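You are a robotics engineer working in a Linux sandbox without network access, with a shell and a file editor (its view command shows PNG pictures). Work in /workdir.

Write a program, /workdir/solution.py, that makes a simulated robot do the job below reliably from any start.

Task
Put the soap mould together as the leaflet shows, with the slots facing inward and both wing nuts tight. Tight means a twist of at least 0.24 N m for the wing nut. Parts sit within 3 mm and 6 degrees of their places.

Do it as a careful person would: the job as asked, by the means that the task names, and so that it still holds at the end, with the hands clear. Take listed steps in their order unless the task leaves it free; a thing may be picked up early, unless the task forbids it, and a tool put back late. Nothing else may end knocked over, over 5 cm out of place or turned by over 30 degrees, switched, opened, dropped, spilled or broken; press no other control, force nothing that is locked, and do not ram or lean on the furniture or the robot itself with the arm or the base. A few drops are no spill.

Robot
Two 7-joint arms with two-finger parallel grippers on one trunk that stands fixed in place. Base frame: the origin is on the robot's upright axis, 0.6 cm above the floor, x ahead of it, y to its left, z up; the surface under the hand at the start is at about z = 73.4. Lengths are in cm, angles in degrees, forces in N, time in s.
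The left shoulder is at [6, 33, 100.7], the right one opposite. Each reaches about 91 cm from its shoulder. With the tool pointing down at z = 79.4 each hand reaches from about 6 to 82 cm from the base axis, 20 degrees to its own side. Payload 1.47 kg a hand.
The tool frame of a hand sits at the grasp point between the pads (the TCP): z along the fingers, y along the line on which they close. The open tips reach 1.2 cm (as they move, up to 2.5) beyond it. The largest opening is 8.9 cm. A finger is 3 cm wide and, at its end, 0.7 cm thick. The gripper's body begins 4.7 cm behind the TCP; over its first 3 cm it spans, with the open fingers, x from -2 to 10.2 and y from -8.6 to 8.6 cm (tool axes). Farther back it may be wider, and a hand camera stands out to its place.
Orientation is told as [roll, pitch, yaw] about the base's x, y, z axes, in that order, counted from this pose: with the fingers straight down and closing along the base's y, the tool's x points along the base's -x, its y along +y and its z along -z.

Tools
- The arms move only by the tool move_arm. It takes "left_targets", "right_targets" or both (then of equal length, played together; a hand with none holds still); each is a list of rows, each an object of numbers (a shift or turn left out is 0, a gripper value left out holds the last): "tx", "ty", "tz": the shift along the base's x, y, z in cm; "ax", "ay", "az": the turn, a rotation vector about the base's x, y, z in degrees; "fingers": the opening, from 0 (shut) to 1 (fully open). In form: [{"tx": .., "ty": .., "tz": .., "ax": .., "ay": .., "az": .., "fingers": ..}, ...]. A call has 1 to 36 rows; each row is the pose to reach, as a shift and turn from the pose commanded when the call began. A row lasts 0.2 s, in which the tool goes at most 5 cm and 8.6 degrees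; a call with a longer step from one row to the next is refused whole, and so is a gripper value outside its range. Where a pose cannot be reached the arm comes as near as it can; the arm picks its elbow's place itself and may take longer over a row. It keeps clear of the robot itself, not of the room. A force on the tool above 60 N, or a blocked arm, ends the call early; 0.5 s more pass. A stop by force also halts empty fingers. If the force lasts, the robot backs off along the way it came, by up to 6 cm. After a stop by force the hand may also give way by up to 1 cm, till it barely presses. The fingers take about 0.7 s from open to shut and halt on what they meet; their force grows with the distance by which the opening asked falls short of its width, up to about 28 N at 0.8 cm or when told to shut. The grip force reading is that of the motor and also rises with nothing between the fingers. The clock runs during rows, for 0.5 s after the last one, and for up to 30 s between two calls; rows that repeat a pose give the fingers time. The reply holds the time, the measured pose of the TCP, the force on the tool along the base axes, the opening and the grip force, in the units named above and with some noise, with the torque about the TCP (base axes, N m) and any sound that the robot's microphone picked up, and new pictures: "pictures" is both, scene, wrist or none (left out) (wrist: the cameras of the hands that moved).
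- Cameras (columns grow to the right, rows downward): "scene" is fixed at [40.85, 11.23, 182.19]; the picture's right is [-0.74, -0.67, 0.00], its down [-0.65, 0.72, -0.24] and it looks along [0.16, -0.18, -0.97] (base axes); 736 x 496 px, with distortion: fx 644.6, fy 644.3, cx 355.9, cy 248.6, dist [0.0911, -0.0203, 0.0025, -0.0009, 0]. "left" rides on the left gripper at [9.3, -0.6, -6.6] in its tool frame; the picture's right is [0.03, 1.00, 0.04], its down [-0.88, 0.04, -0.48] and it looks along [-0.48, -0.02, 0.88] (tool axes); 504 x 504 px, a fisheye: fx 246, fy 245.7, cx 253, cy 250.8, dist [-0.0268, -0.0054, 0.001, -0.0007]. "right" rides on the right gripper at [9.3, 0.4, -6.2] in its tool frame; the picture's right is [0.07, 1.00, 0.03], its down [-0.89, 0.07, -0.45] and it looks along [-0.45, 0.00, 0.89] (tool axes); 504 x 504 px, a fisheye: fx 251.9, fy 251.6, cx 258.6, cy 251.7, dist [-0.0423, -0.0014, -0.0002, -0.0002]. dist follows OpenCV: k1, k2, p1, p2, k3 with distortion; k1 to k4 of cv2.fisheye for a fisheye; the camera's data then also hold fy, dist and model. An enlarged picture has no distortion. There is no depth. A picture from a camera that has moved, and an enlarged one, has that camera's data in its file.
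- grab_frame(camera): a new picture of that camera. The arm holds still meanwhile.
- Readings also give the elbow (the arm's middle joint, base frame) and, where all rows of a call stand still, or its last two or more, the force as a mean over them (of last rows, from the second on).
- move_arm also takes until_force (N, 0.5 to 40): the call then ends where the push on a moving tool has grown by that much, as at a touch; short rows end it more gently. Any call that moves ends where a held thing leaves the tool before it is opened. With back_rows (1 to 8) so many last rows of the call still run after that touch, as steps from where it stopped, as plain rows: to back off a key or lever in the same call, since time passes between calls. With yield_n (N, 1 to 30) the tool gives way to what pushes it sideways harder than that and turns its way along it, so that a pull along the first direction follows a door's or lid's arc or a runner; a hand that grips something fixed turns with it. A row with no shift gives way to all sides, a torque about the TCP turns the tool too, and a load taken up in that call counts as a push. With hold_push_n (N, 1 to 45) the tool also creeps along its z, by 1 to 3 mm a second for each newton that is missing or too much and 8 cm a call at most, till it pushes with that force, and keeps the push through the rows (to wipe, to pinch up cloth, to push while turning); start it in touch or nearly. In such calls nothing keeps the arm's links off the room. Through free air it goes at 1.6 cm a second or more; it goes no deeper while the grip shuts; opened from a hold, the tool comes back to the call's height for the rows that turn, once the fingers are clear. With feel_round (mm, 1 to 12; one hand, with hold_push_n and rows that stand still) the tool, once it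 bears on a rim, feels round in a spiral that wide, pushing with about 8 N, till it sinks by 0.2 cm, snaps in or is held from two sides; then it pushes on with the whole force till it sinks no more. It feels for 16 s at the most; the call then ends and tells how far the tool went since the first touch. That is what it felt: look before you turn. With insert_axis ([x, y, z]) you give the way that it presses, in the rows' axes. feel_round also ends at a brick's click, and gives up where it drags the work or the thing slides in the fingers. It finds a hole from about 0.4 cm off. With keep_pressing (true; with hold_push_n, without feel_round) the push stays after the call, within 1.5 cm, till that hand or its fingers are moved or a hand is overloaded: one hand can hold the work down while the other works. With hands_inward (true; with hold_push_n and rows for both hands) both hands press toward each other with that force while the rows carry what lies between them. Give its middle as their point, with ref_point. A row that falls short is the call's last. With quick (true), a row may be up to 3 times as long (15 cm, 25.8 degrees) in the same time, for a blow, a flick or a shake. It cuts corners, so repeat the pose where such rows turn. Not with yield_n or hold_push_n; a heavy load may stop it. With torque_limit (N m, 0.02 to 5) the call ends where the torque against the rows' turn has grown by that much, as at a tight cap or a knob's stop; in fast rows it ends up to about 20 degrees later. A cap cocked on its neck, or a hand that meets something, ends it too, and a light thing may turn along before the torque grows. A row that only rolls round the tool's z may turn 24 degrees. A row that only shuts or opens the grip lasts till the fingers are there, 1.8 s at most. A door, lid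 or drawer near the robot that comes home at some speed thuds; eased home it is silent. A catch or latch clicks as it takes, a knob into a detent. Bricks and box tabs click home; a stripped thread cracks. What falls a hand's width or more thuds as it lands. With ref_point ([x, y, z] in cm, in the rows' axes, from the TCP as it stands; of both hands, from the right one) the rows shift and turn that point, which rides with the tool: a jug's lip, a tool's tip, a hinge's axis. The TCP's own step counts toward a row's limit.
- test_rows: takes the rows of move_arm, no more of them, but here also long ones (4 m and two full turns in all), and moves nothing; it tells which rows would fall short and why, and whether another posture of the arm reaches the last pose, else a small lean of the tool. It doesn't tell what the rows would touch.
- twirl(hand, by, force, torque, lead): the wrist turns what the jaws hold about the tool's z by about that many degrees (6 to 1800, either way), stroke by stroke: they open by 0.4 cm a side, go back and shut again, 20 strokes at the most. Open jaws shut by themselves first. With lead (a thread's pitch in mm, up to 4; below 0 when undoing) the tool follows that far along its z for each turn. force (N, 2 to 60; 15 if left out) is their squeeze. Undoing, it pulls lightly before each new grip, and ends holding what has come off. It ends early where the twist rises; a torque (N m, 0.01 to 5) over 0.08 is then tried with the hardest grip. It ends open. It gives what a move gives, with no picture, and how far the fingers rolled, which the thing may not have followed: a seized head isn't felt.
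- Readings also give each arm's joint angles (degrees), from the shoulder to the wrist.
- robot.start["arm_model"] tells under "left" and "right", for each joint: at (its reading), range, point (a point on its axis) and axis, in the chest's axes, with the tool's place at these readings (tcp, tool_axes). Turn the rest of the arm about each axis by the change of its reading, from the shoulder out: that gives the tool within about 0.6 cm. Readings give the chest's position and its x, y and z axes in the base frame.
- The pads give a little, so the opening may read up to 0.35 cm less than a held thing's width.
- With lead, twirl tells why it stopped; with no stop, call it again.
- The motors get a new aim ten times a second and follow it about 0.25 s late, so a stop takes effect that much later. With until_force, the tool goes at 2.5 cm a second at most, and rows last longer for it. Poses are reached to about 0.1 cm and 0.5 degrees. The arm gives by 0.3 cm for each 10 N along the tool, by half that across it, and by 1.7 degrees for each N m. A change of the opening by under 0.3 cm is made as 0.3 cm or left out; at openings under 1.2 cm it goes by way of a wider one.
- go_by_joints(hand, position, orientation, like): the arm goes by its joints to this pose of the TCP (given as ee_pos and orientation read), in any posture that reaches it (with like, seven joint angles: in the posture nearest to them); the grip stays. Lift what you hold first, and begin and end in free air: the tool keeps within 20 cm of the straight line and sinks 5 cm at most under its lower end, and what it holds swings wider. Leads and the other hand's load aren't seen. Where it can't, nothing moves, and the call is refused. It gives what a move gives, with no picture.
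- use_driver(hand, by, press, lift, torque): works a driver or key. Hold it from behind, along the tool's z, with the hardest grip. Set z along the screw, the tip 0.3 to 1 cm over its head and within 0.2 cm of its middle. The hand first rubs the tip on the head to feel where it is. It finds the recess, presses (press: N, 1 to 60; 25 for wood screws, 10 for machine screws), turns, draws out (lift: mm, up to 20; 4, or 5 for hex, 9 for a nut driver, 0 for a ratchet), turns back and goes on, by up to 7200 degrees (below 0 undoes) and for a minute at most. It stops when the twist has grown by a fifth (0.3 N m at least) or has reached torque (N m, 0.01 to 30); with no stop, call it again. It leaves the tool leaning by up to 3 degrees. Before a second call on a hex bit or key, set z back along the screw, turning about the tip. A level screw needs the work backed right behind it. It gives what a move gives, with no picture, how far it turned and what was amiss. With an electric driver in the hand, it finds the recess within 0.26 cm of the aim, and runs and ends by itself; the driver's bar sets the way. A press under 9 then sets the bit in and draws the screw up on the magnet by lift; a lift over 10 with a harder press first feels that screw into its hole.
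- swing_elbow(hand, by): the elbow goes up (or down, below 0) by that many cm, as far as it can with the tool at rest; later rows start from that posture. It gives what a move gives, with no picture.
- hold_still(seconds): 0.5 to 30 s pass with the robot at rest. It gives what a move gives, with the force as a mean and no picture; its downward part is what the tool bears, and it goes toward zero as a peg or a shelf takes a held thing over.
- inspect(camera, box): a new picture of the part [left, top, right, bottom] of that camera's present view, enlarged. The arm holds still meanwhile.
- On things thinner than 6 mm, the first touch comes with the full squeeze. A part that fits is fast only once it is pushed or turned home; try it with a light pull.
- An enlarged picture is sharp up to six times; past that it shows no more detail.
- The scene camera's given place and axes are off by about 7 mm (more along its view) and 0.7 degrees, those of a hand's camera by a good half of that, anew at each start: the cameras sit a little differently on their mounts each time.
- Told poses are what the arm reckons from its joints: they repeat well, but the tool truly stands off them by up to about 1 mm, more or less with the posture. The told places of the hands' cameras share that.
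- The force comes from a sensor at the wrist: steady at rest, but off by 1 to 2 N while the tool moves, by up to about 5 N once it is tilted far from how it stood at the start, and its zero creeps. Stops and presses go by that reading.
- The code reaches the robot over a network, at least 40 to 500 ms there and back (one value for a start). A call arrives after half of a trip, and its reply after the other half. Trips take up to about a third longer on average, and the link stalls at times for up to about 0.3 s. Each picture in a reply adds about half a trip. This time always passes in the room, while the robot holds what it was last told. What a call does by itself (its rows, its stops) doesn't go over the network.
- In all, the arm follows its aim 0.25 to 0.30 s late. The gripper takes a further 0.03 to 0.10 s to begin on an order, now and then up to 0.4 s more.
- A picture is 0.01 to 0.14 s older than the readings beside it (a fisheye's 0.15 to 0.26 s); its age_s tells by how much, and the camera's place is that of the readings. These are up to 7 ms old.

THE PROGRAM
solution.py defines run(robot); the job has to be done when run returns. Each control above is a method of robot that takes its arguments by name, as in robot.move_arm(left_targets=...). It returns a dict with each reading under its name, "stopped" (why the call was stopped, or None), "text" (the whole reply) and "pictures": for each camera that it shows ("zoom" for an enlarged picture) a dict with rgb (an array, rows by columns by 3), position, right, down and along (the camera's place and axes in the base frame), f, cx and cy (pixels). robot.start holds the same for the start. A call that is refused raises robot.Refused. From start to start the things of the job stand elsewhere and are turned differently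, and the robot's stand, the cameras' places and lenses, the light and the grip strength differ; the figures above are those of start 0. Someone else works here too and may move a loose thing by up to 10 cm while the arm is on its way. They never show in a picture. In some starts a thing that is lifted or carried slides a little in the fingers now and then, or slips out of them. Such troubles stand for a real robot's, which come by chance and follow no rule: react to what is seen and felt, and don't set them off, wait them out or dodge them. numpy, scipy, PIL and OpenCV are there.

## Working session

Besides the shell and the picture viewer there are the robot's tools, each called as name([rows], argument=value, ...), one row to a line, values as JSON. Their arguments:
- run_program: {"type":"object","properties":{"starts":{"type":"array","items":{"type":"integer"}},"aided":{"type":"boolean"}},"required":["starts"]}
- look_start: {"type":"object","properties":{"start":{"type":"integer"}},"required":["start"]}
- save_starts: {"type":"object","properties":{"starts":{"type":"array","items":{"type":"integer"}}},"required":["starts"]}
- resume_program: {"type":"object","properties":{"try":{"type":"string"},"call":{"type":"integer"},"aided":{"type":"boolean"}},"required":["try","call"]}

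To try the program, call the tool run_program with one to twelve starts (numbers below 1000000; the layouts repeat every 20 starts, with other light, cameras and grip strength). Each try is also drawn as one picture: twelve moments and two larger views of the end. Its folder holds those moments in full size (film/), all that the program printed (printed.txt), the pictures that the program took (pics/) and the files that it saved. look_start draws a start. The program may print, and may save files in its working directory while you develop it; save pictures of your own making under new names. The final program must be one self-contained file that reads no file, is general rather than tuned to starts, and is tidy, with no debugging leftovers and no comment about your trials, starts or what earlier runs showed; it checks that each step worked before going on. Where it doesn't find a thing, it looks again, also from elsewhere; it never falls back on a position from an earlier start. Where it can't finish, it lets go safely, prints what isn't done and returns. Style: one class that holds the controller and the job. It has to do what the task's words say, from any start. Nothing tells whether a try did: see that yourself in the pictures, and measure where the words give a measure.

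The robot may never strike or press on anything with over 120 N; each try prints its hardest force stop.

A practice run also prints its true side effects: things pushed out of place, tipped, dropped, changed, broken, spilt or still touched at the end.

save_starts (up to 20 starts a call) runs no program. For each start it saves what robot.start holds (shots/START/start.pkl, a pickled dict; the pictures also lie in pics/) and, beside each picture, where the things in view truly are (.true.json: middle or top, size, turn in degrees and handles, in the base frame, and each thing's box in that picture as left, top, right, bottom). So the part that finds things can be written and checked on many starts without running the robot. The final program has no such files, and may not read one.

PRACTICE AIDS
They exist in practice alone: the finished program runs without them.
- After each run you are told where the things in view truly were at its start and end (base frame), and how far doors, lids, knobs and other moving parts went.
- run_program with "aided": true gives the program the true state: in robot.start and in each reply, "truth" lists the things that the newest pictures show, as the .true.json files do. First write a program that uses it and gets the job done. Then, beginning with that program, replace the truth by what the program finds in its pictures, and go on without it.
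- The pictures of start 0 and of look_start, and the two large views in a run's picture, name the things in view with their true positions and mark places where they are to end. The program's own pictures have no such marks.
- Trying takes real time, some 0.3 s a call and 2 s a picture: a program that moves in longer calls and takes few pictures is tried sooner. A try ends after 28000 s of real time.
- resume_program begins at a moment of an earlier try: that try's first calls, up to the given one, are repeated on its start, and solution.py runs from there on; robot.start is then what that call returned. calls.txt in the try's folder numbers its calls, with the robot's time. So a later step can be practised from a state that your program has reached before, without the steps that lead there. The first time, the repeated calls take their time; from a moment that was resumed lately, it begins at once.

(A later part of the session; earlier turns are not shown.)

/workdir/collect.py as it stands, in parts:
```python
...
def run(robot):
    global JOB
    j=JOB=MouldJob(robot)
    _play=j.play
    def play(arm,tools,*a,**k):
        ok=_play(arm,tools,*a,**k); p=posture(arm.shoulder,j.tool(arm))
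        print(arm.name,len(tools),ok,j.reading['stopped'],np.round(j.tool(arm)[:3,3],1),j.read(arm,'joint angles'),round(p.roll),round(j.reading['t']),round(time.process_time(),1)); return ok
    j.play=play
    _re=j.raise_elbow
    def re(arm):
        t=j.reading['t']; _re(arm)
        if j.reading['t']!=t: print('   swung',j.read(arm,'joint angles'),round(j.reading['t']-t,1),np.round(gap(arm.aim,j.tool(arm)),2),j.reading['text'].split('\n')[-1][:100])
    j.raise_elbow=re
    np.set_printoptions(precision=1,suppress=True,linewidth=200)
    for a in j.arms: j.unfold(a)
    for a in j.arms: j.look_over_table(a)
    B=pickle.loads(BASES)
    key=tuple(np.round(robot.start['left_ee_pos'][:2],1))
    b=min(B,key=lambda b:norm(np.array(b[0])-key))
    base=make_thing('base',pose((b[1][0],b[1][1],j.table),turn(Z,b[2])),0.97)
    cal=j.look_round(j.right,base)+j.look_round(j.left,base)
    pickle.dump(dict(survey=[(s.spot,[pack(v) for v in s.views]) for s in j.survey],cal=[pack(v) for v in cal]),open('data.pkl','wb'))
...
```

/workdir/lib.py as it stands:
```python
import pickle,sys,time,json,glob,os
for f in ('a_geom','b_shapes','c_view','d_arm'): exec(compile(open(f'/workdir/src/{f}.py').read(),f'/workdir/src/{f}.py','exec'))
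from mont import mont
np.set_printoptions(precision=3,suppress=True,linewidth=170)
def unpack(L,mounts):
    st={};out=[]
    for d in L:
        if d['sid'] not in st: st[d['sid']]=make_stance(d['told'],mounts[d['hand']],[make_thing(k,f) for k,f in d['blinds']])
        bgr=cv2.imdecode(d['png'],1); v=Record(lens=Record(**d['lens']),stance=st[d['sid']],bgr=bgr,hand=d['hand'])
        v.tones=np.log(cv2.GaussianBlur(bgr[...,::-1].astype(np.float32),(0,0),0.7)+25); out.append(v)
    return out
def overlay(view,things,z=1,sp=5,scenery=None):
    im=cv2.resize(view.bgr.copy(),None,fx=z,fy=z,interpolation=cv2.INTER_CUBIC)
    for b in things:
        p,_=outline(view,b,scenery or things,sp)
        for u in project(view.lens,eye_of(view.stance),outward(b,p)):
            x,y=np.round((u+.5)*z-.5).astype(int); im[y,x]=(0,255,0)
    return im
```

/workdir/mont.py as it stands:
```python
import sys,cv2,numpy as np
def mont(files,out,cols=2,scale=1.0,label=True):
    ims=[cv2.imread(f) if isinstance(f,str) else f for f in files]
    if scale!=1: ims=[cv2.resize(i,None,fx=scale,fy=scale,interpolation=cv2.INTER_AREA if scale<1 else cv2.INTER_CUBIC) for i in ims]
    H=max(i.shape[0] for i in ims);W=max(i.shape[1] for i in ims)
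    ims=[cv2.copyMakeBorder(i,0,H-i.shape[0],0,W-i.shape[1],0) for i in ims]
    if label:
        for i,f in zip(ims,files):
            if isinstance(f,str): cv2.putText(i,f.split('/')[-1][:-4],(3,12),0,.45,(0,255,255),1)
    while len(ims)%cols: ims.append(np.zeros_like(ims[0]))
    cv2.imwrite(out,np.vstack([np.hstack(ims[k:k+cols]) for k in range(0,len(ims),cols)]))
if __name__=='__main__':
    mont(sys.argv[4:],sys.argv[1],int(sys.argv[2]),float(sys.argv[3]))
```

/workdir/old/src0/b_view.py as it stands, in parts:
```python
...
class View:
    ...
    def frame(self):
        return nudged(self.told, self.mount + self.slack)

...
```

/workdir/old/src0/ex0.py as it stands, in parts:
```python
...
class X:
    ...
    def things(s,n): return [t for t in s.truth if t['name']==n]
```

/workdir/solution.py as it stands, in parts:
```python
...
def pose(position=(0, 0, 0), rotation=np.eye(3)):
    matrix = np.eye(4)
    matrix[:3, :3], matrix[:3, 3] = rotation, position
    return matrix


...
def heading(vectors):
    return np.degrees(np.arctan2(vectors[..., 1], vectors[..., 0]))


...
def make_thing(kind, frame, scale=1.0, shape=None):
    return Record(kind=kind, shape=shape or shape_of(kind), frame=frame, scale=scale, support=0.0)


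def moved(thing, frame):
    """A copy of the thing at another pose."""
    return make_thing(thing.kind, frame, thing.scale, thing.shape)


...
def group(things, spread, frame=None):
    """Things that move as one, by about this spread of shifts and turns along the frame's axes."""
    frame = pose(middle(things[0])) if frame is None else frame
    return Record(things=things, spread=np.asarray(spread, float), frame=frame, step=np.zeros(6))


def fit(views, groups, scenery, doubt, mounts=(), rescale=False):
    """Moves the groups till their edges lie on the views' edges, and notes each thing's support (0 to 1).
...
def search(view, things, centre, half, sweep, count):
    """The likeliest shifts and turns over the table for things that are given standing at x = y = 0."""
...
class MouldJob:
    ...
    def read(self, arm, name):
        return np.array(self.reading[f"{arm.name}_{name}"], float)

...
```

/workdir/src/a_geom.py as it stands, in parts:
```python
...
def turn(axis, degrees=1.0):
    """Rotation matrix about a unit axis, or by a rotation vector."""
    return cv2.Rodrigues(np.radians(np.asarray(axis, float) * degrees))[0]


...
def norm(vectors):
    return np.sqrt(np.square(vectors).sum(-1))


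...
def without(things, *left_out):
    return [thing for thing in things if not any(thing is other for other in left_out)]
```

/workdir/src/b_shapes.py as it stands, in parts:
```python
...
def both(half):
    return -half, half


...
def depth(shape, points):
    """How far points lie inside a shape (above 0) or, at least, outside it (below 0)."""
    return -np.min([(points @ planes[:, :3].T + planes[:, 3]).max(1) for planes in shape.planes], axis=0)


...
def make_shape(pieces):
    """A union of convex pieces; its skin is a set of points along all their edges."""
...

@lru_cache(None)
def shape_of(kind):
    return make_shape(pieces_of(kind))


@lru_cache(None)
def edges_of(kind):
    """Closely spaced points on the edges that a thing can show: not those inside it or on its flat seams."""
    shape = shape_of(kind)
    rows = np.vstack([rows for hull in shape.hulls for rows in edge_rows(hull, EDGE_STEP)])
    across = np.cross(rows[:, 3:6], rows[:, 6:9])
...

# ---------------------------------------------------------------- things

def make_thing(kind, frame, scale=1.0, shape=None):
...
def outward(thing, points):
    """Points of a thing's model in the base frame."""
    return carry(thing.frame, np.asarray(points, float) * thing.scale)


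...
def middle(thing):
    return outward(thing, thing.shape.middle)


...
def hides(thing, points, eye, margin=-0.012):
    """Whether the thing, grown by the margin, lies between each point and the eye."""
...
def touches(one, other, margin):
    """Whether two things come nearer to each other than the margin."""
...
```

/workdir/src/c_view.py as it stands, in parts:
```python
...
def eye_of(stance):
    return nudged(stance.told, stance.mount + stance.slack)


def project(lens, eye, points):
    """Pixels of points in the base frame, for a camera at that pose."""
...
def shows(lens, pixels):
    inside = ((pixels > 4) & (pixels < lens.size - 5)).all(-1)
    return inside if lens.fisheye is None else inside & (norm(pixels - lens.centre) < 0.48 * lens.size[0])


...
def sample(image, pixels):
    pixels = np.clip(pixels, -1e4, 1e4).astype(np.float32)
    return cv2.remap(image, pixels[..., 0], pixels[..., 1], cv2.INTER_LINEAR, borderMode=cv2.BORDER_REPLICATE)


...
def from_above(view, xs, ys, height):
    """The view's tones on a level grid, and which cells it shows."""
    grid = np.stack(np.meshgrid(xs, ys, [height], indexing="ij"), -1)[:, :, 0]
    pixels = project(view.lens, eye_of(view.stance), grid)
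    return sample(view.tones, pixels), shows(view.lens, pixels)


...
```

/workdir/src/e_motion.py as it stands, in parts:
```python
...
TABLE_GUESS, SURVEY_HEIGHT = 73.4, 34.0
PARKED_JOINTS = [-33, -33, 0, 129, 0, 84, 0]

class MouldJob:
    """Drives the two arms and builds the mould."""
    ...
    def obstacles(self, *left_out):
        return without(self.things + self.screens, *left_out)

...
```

```bash
cd /workdir && python3 - <<'EOF'
p='collect.py'; s=open(p).read()
a=s.index("    _play=j.play"); b=s.index("    for a in j.arms: j.unfold")
s=s[:a]+s[b:]
open(p,'w').write(s)
EOF
cat src/[a-e]_*.py collect.py > solution.py; cat > t1.py <<'EOF'
exec(open('/workdir/lib.py').read())
def truth(s):
    T=[]
    for f in glob.glob(f'/workdir/shots/{s}/pics/*.true.json'):
        for t in json.load(open(f))['things']:
            if not any(t['name']==u['name'] and t['centre']==u['centre'] for u in T): T.append(t)
    return T
def load(run):
    D=pickle.load(open(run+'/data.pkl','rb'));M=dict(left=np.zeros(6),right=np.zeros(6))
    return [Record(spot=s,views=unpack(L,M)) for s,L in D['survey']],unpack(D['cal'],M),M
if __name__=='__main__':
  for run in sys.argv[1:]:
    S,cal,M=load(run);s=int(run.split('start')[1]);T=truth(s)
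    print([ (t['centre'],t['yaw'],t['size'],t['foot_top_z']) for t in T if t['name']=='mould base'])
    for st in (S[3],S[7]):
      for sc in (0.93,0.97,1.01):
        t=time.time();b=make_thing('base',pose((0,0,73.4)),sc)
        C=search(st.views[0],[b],st.spot,(22,24),180,3);t1=time.time()-t
        for sco,F in C[:2]:
            c=moved(b,F@b.frame);t=time.time();sup=fit(st.views[:1],[group([c],[1,1,1,1,1,3])],[],0.3,rescale=True)
            print(st.spot,sc,round(sco,3),F[:2,3],round(heading(F[:3,0])),'->',round(sup,2),c.seen,c.frame[:3,3],round(c.scale,3),round(t1,2),round(time.time()-t,2))
EOF
python3 t1.py runs/010_start9 runs/010_start13
```

```text
[([41.1, 7.5, 78.7], -84.0, [32.8, 11.4, 9.8], [73.8, 83.5])]
(42, 14) 0.93 0.257 [57.6  0.8] 91 -> 0.48 421 [57.332  0.403 73.629] 0.958 1.0 0.05
(42, 14) 0.93 0.248 [57.6 -3.6] 91 -> 0.47 391 [57.392 -3.942 73.71 ] 0.959 1.0 0.04
(42, 14) 0.97 0.297 [41.   6.6] 97 -> 0.71 444 [40.821  7.273 73.556] 1.012 0.34 0.05
(42, 14) 0.97 0.295 [57.4  0.4] 91 -> 0.48 422 [57.413  0.319 73.408] 0.964 0.34 0.05
(42, 14) 1.01 0.381 [40.8  7.4] 96 -> 0.71 444 [40.817  7.263 73.462] 1.014 0.35 0.05
(42, 14) 1.01 0.297 [40.6  9. ] 96 -> 0.59 453 [40.691  8.423 73.525] 1.016 0.35 0.04
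(42, -14) 0.93 0.249 [58.8  1.2] 94 -> 0.5 386 [58.877  1.707 73.682] 0.942 0.32 0.05
(42, -14) 0.93 0.244 [57.6  7. ] 91 -> 0.48 381 [57.358  6.518 73.304] 0.966 0.32 0.04
(42, -14) 0.97 0.289 [57.2  5.8] 91 -> 0.49 395 [57.126  5.691 73.511] 0.996 0.33 0.05
(42, -14) 0.97 0.288 [57.4  2.2] 91 -> 0.49 417 [57.175  2.579 73.626] 0.992 0.33 0.05
(42, -14) 1.01 0.338 [40.4  8.4] 97 -> 0.72 360 [40.43   8.401 73.511] 1.026 0.35 0.05
(42, -14) 1.01 0.309 [57.2  5. ] 92 -> 0.48 410 [57.114  5.026 73.438] 1.018 0.35 0.05
[([46.6, 9.0, 78.3], -100.0, [32.9, 11.5, 9.8], [73.4, 83.2])]
(42, 14) 0.93 0.229 [48.2 10.2] 81 -> 0.48 414 [48.174 10.941 73.051] 0.888 0.32 0.05
(42, 14) 0.93 0.219 [47.6  7. ] 80 -> 0.47 403 [47.346  6.221 73.191] 0.879 0.32 0.05
(42, 14) 0.97 0.318 [46.6  8. ] 80 -> 0.74 440 [46.864  8.848 73.59 ] 1.014 0.33 0.05
(42, 14) 0.97 0.315 [47.   9.6] 79 -> 0.74 439 [46.849  8.881 73.737] 1.01 0.33 0.05
(42, 14) 1.01 0.392 [46.8  8.8] 80 -> 0.74 440 [46.881  8.837 73.449] 1.017 0.34 0.05
(42, 14) 1.01 0.331 [47.2 10.6] 80 -> 0.62 442 [47.095 10.1   73.49 ] 1.019 0.34 0.05
(42, -14) 0.93 0.239 [46.8  8.6] 80 -> 0.71 341 [46.797  9.119 74.059] 0.976 0.32 0.04
(42, -14) 0.93 0.194 [48.6  7.6] 77 -> 0.35 335 [48.535  7.719 73.387] 0.915 0.32 0.04
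(42, -14) 0.97 0.352 [46.8  9.2] 79 -> 0.71 341 [46.849  9.367 73.634] 0.987 0.32 0.04
(42, -14) 0.97 0.263 [45.2  8.8] 79 -> 0.51 342 [45.33   9.482 73.897] 0.977 0.32 0.04
(42, -14) 1.01 0.366 [46.8  9.4] 80 -> 0.71 341 [46.878  9.509 73.391] 0.993 0.35 0.05
(42, -14) 1.01 0.269 [46.   4.6] 80 -> 0.45 381 [45.953  4.419 73.218] 0.998 0.35 0.05
```

```bash
cd /workdir && python3 - <<'EOF'
p='src/c_view.py'; s=open(p).read()
s+='''def is_table(tones):
    """Which tones have the blue of the table."""
    return tones[..., 2] - tones[..., :2].max(-1) > 0.15


def solidity(views, things, scenery):
    """The share of the things' bodies behind which the views show no table."""
    seen = [[]]
    for view, thing in product(views, things):
        eye, points = eye_of(view.stance), outward(thing, filling_of(thing.kind))
        for other in without(scenery, *things) + view.stance.blinds:
            points = points[~hides(other, points, eye[:3, 3])]
        pixels = project(view.lens, eye, points)
        if shows(view.lens, pixels).any():
            seen.append(~is_table(sample(view.tones, pixels[None, shows(view.lens, pixels)])[0]))
    return np.concatenate(seen).sum() / max(1, len(np.concatenate(seen)))


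def find_leaflet(views, table):
    """A wedge round the leaflet, the big white thing that leans back from the table, as a list."""
    cell = 0.5
    xs, ys = np.arange(40, 108, cell), np.arange(-65, 65, cell)
    blue, white = np.zeros((2, len(xs), len(ys)), bool)
    for view in views:
        tones, shown = from_above(view, xs, ys, table)
        bare = shown & is_table(tones)
        if bare.any():
            blue |= bare
            white |= shown & (np.ptp(tones, axis=2) < 0.22) & (tones.mean(2) > np.median(tones[bare].mean(1)) + 0.1)
    white = cv2.morphologyEx(white.astype(np.uint8), cv2.MORPH_CLOSE, np.ones((5, 5)))
    white = cv2.morphologyEx((white & ~blue).astype(np.uint8), cv2.MORPH_OPEN, np.ones((5, 5)))
    contours = cv2.findContours(white, cv2.RETR_EXTERNAL, cv2.CHAIN_APPROX_SIMPLE)[0]
    if not contours:
        return []
    hull = cv2.approxPolyDP(cv2.convexHull(max(contours, key=cv2.contourArea)), 3, True)[:, 0]
    hull = np.c_[xs[hull[:, 1]], ys[hull[:, 0]], np.full(len(hull), table)]
    a, b = max(zip(hull, np.roll(hull, 1, 0)), key=lambda ends: min(abs(ends[0] - ends[1])[1], 38) - (ends[0] + ends[1])[0])
    a, b = sorted((a, b), key=lambda end: end[1])
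    half, height = norm(b - a) / 2 + 1, 29.5
    wedge = [(x, y, z) for x, z in ((-0.3, 0), (0.42 * height, height), (22, 0)) for y in both(half)]
    return [make_thing("leaflet", pose((a + b) / 2, turn(Z, heading(b - a) - 90)), shape=make_shape([wedge]))]


'''
open(p,'w').write(s)
p='src/b_shapes.py'; s=open(p).read()
s=s.replace('''# ---------------------------------------------------------------- things
''','''@lru_cache(None)
def filling_of(kind):
    """Points spread through the inside of a thing."""
    shape = shape_of(kind)
    points = np.random.default_rng(0).uniform(shape.low, shape.high, (4000, 3))
    return points[depth(shape, points) > 0.08][:150]


# ---------------------------------------------------------------- things
''')
open(p,'w').write(s)
EOF
cat > src/f_find.py <<'EOF'
    # ------------------------------------------------------------ finding things

    def standing(self, kind, place=(0, 0, 0), rotation=np.eye(3), scale=None):
        """A thing at a place given at nominal size from a point of the table below x = y = 0."""
        scale = scale or self.scale
        return make_thing(kind, pose(np.multiply(place, scale) + self.table * Z, rotation), scale)

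    def sightings(self, views, things, spot, half, sweep, count=4, rescale=False):
        """Likely places of things that stand together, best first, each with a score from 0 to 1."""
        found = []
        for _, frame in search(views[-1], things, spot, (half, half), sweep, count):
            copies = [moved(thing, frame @ thing.frame) for thing in things]
            spread = UNPLACED if rescale else RESTING
            support = fit(views, [group(copies, spread)], self.obstacles(), 0.3, rescale=rescale)
            found.append(Record(things=copies, score=support * solidity(views, copies, self.obstacles()) ** 3))
        return sorted(found, key=lambda each: -each.score)

    def surveyed(self, things, sweep, zoomed, count=4):
        """Sightings from all over the table that don't run into known things, best first."""
        found = [each for station in self.survey
                 for each in self.sightings(station.views[:1 + zoomed], things, station.spot, 18, sweep, count)]
        return sorted((each for each in found if self.has_room(each.things)), key=lambda each: -each.score)

    def has_room(self, things):
        return not any(touches(thing, other, -0.25) for thing in things for other in self.things)

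EOF
python3 - <<'EOF'
p='/workdir/src/e_motion.py'; s=open(p).read()
s=s.replace("PARKED_JOINTS =","UNPLACED = (1, 1, 0.7, 1, 1, 3)\nRESTING = (1, 1, 0.08, 0.5, 0.5, 8)\nPARKED_JOINTS =")
open(p,'w').write(s)
EOF
cat >> lib.py <<'EOF'
exec(compile(''.join(open(f).read() for f in sorted(glob.glob('/workdir/src/[e-y]_*.py'))),'cls','exec'))
def truth(s):
    T=[]
    for f in glob.glob(f'/workdir/shots/{s}/pics/*.true.json'):
        for t in json.load(open(f))['things']:
            if not any(t['name']==u['name'] and t['centre']==u['centre'] for u in T): T.append(t)
    return T
def load(run):
    D=pickle.load(open(run+'/data.pkl','rb'));M=dict(left=np.zeros(6),right=np.zeros(6))
    return [Record(spot=s,views=unpack(L,M)) for s,L in D['survey']],unpack(D['cal'],M),M
def euler(F): return Rotation.from_matrix(F[:3,:3]).as_euler('xyz',degrees=True)
EOF
cat > t1.py <<'EOF'
exec(open('/workdir/lib.py').read())
for run in sys.argv[1:]:
    S,cal,M=load(run);s=int(run.split('start')[1]);T=truth(s%20)
    j=MouldJob.__new__(MouldJob);j.table,j.scale,j.things,j.screens,j.survey=73.4,1.0,[],[],S
    print('==',run,[(t['centre'],t['yaw'],t['size'][0],t['foot_top_z'][0]) for t in T if t['name'] in('mould base','leaflet')])
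    t=time.time()
    F=sorted([(e.score,k,e) for k in (3,7) for sc in (.94,1.0) for e in j.sightings(S[k].views[:1],[j.standing('base',scale=sc)],S[k].spot,22,180,3,True)],key=lambda e:-e[0])
    print('base',[(round(e[0],2),np.round(e[2].things[0].frame[:2,3]).tolist()) for e in F[:7]],round(time.time()-t,1))
    b=F[0][2].things[0]
    for h in ('right','left'):
        V=[v for v in cal if v.hand==h]
        sup=fit(V,[group([b],UNPLACED)],[],0.9,[M[h]],True)
        print(h,round(sup,2),b.frame[:3,3],euler(b.frame),round(b.scale,4),M[h],np.abs([v.stance.slack for v in V]).max(0))
    j.table,j.scale,j.things=b.frame[2,3],b.scale,[b]
    j.screens=find_leaflet([st.views[0] for st in S],j.table);L=j.screens[0];print('leaflet',L.frame[:3,3],euler(L.frame)[2],L.shape.high[1]*2-2)
    tpl=dict(br=[j.standing('board rack')]+[j.standing('board',(0,y,.8)) for y in(-2.8,2.8)],
       pr=[j.standing('plate rack')]+[j.standing('end board',(x,0,.6)) for x in(-8,8)]+[j.standing('divider',(x,0,.6)) for x in(-4,0,4)],
       yoke=[j.standing('yoke')],nut=[j.standing('wing nut',(0,1,.79),turn(X,90))])
    for k,th in tpl.items():
        t=time.time();F=j.surveyed(th,360 if k=='nut' else 180,k in('yoke','nut'))
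        print(k,[(round(e.score,2),np.round(middle(e.things[0])[:2],1).tolist(),round(euler(e.things[0].frame)[2])) for e in F[:7]],round(time.time()-t,1))
        for n in range(2 if k in('yoke','nut') else 1):
            j.things+=[e for e in F if j.has_room(e.things)][0].things
    print([(t['name'][-4:],t['centre'][:2],t['yaw']) for t in T if t['name'] in('board rack','divider rack','wooden yoke','wing nut')])
EOF
python3 t1.py runs/010_start9 runs/010_start13 | sed 's/np.float64//g'
```

```text
== runs/010_start9 [([41.1, 7.5, 78.7], -84.0, 32.8, 73.8), ([80.4, -9.7, 87.2], -99.0, 42.4, 73.8)]
base [((0.72), [40.0, 8.0]), ((0.71), [41.0, 7.0]), ((0.37), [41.0, 4.0]), ((0.24), [57.0, 2.0]), ((0.21), [57.0, 3.0]), ((0.2), [57.0, -1.0]), ((0.19), [57.0, 6.0])] 2.7
right 0.75 [41.047  7.484 74.025] [ 0.069 -0.042 96.58 ] 1.0158 [ 0.231 -0.361 -0.149 -0.116  0.232  0.015] [0.025 0.017 0.015 0.025 0.025 0.053]
left 0.77 [41.019  7.51  74.063] [-0.021 -0.117 96.24 ] 1.0024 [-0.327  0.177  0.033  0.386  0.052  0.031] [0.009 0.015 0.016 0.028 0.009 0.023]
leaflet [70.5   -9.    74.063] -10.7842978675626 42.7551166528639
br [((0.65), [57.1, 0.3], 93), ((0.63), [57.0, 0.0], 92), ((0.42), [57.0, 2.9], 93), ((0.37), [57.0, -2.3], 92), ((0.34), [55.5, 0.1], 92), ((0.33), [57.2, -2.2], 93), ((0.32), [56.9, 2.5], 92)] 5.9
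pr [((0.67), [56.7, 32.5], 89), ((0.67), [56.7, 32.5], 89), ((0.31), [56.6, 28.2], 89), ((0.27), [58.5, 33.3], 86), ((0.22), [56.6, 28.8], 89), ((0.22), [56.8, 28.6], 89), ((0.21), [56.8, 36.7], 88)] 4.7
yoke [((0.75), [70.6, -16.4], 171), ((0.72), [35.8, -16.1], 112), ((0.66), [58.5, -33.1], 168), ((0.58), [58.8, -33.0], 169), ((0.47), [74.2, 7.6], 171), ((0.2), [25.2, -36.7], 2), ((0.18), [25.0, -30.4], 2)] 1.6
nut [((0.69), [46.5, -25.6], 64), ((0.67), [53.0, -24.0], -3), ((0.64), [46.4, -25.2], 63), ((0.26), [60.1, -29.4], -13), ((0.23), [60.2, -28.4], 7), ((0.12), [88.2, -46.3], 61), ((0.1), [57.4, -37.5], 179)] 1.4
[('yoke', [35.9, -16.0], -68.0), ('yoke', [58.8, -33.1], 168.0), (' nut', [46.6, -25.4], 62.0), (' nut', [52.9, -23.8], -4.0), ('rack', [57.0, 0.0], -87.0), ('rack', [56.8, 32.4], -91.0)]
== runs/010_start13 [([46.6, 9.0, 78.3], -100.0, 32.9, 73.4)]
base [((0.74), [47.0, 9.0]), ((0.74), [47.0, 9.0]), ((0.74), [47.0, 9.0]), ((0.71), [47.0, 9.0]), ((0.53), [47.0, 9.0]), ((0.48), [48.0, 11.0]), ((0.48), [47.0, 12.0])] 1.9
right 0.71 [46.513  9.021 73.628] [ 0.12  -0.041 80.231] 0.9828 [ 0.328  0.106 -0.086 -0.227  0.29  -0.742] [0.016 0.015 0.021 0.017 0.02  0.044]
left 0.78 [46.517  9.03  73.577] [ 0.065 -0.042 79.95 ] 1.0121 [-0.076  0.225  0.255  0.004  0.03   0.159] [0.004 0.022 0.028 0.023 0.018 0.024]
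leaflet [75.    23.25  73.577] -1.414423211402152 40.512343797909296
br [((0.65), [66.5, 10.4], 87), ((0.35), [66.7, 13.0], 87), ((0.26), [65.4, 10.5], 87), ((0.22), [25.1, 25.8], 91), ((0.18), [66.6, 3.5], 88), ((0.13), [66.5, 0.9], 88), ((0.11), [28.1, 51.7], 91)] 5.4
pr [((0.66), [65.4, 39.3], 73), ((0.28), [66.7, 43.5], 73), ((0.27), [27.8, -28.1], 92), ((0.25), [25.5, -28.1], 90), ((0.1), [67.9, 47.0], 71), ((0.05), [57.5, -55.1], 96), ((0.05), [54.0, -55.1], 88)] 4.5
yoke [((0.64), [75.4, 8.1], -1), ((0.59), [84.9, -8.7], 55), ((0.58), [54.3, -30.6], 103), ((0.57), [54.8, -31.2], 103), ((0.55), [54.3, -31.2], 104), ((0.53), [75.9, 38.6], 179), ((0.51), [75.7, 27.9], 180)] 1.6
nut [((0.64), [51.7, -19.6], 117), ((0.62), [76.8, -4.9], -41), ((0.62), [76.8, -4.9], -42), ((0.35), [28.8, 30.7], -34), ((0.29), [31.0, -33.1], -65), ((0.28), [58.8, -30.2], -130), ((0.28), [30.5, 7.0], -34)] 1.3
[('yoke', [85.0, -8.6], 55.0), ('yoke', [54.6, -31.0], -76.0), (' nut', [51.8, -19.8], 116.0), (' nut', [76.9, -4.9], -43.0), ('rack', [66.7, 10.3], -92.0), ('rack', [65.5, 39.1], -107.0)]
```

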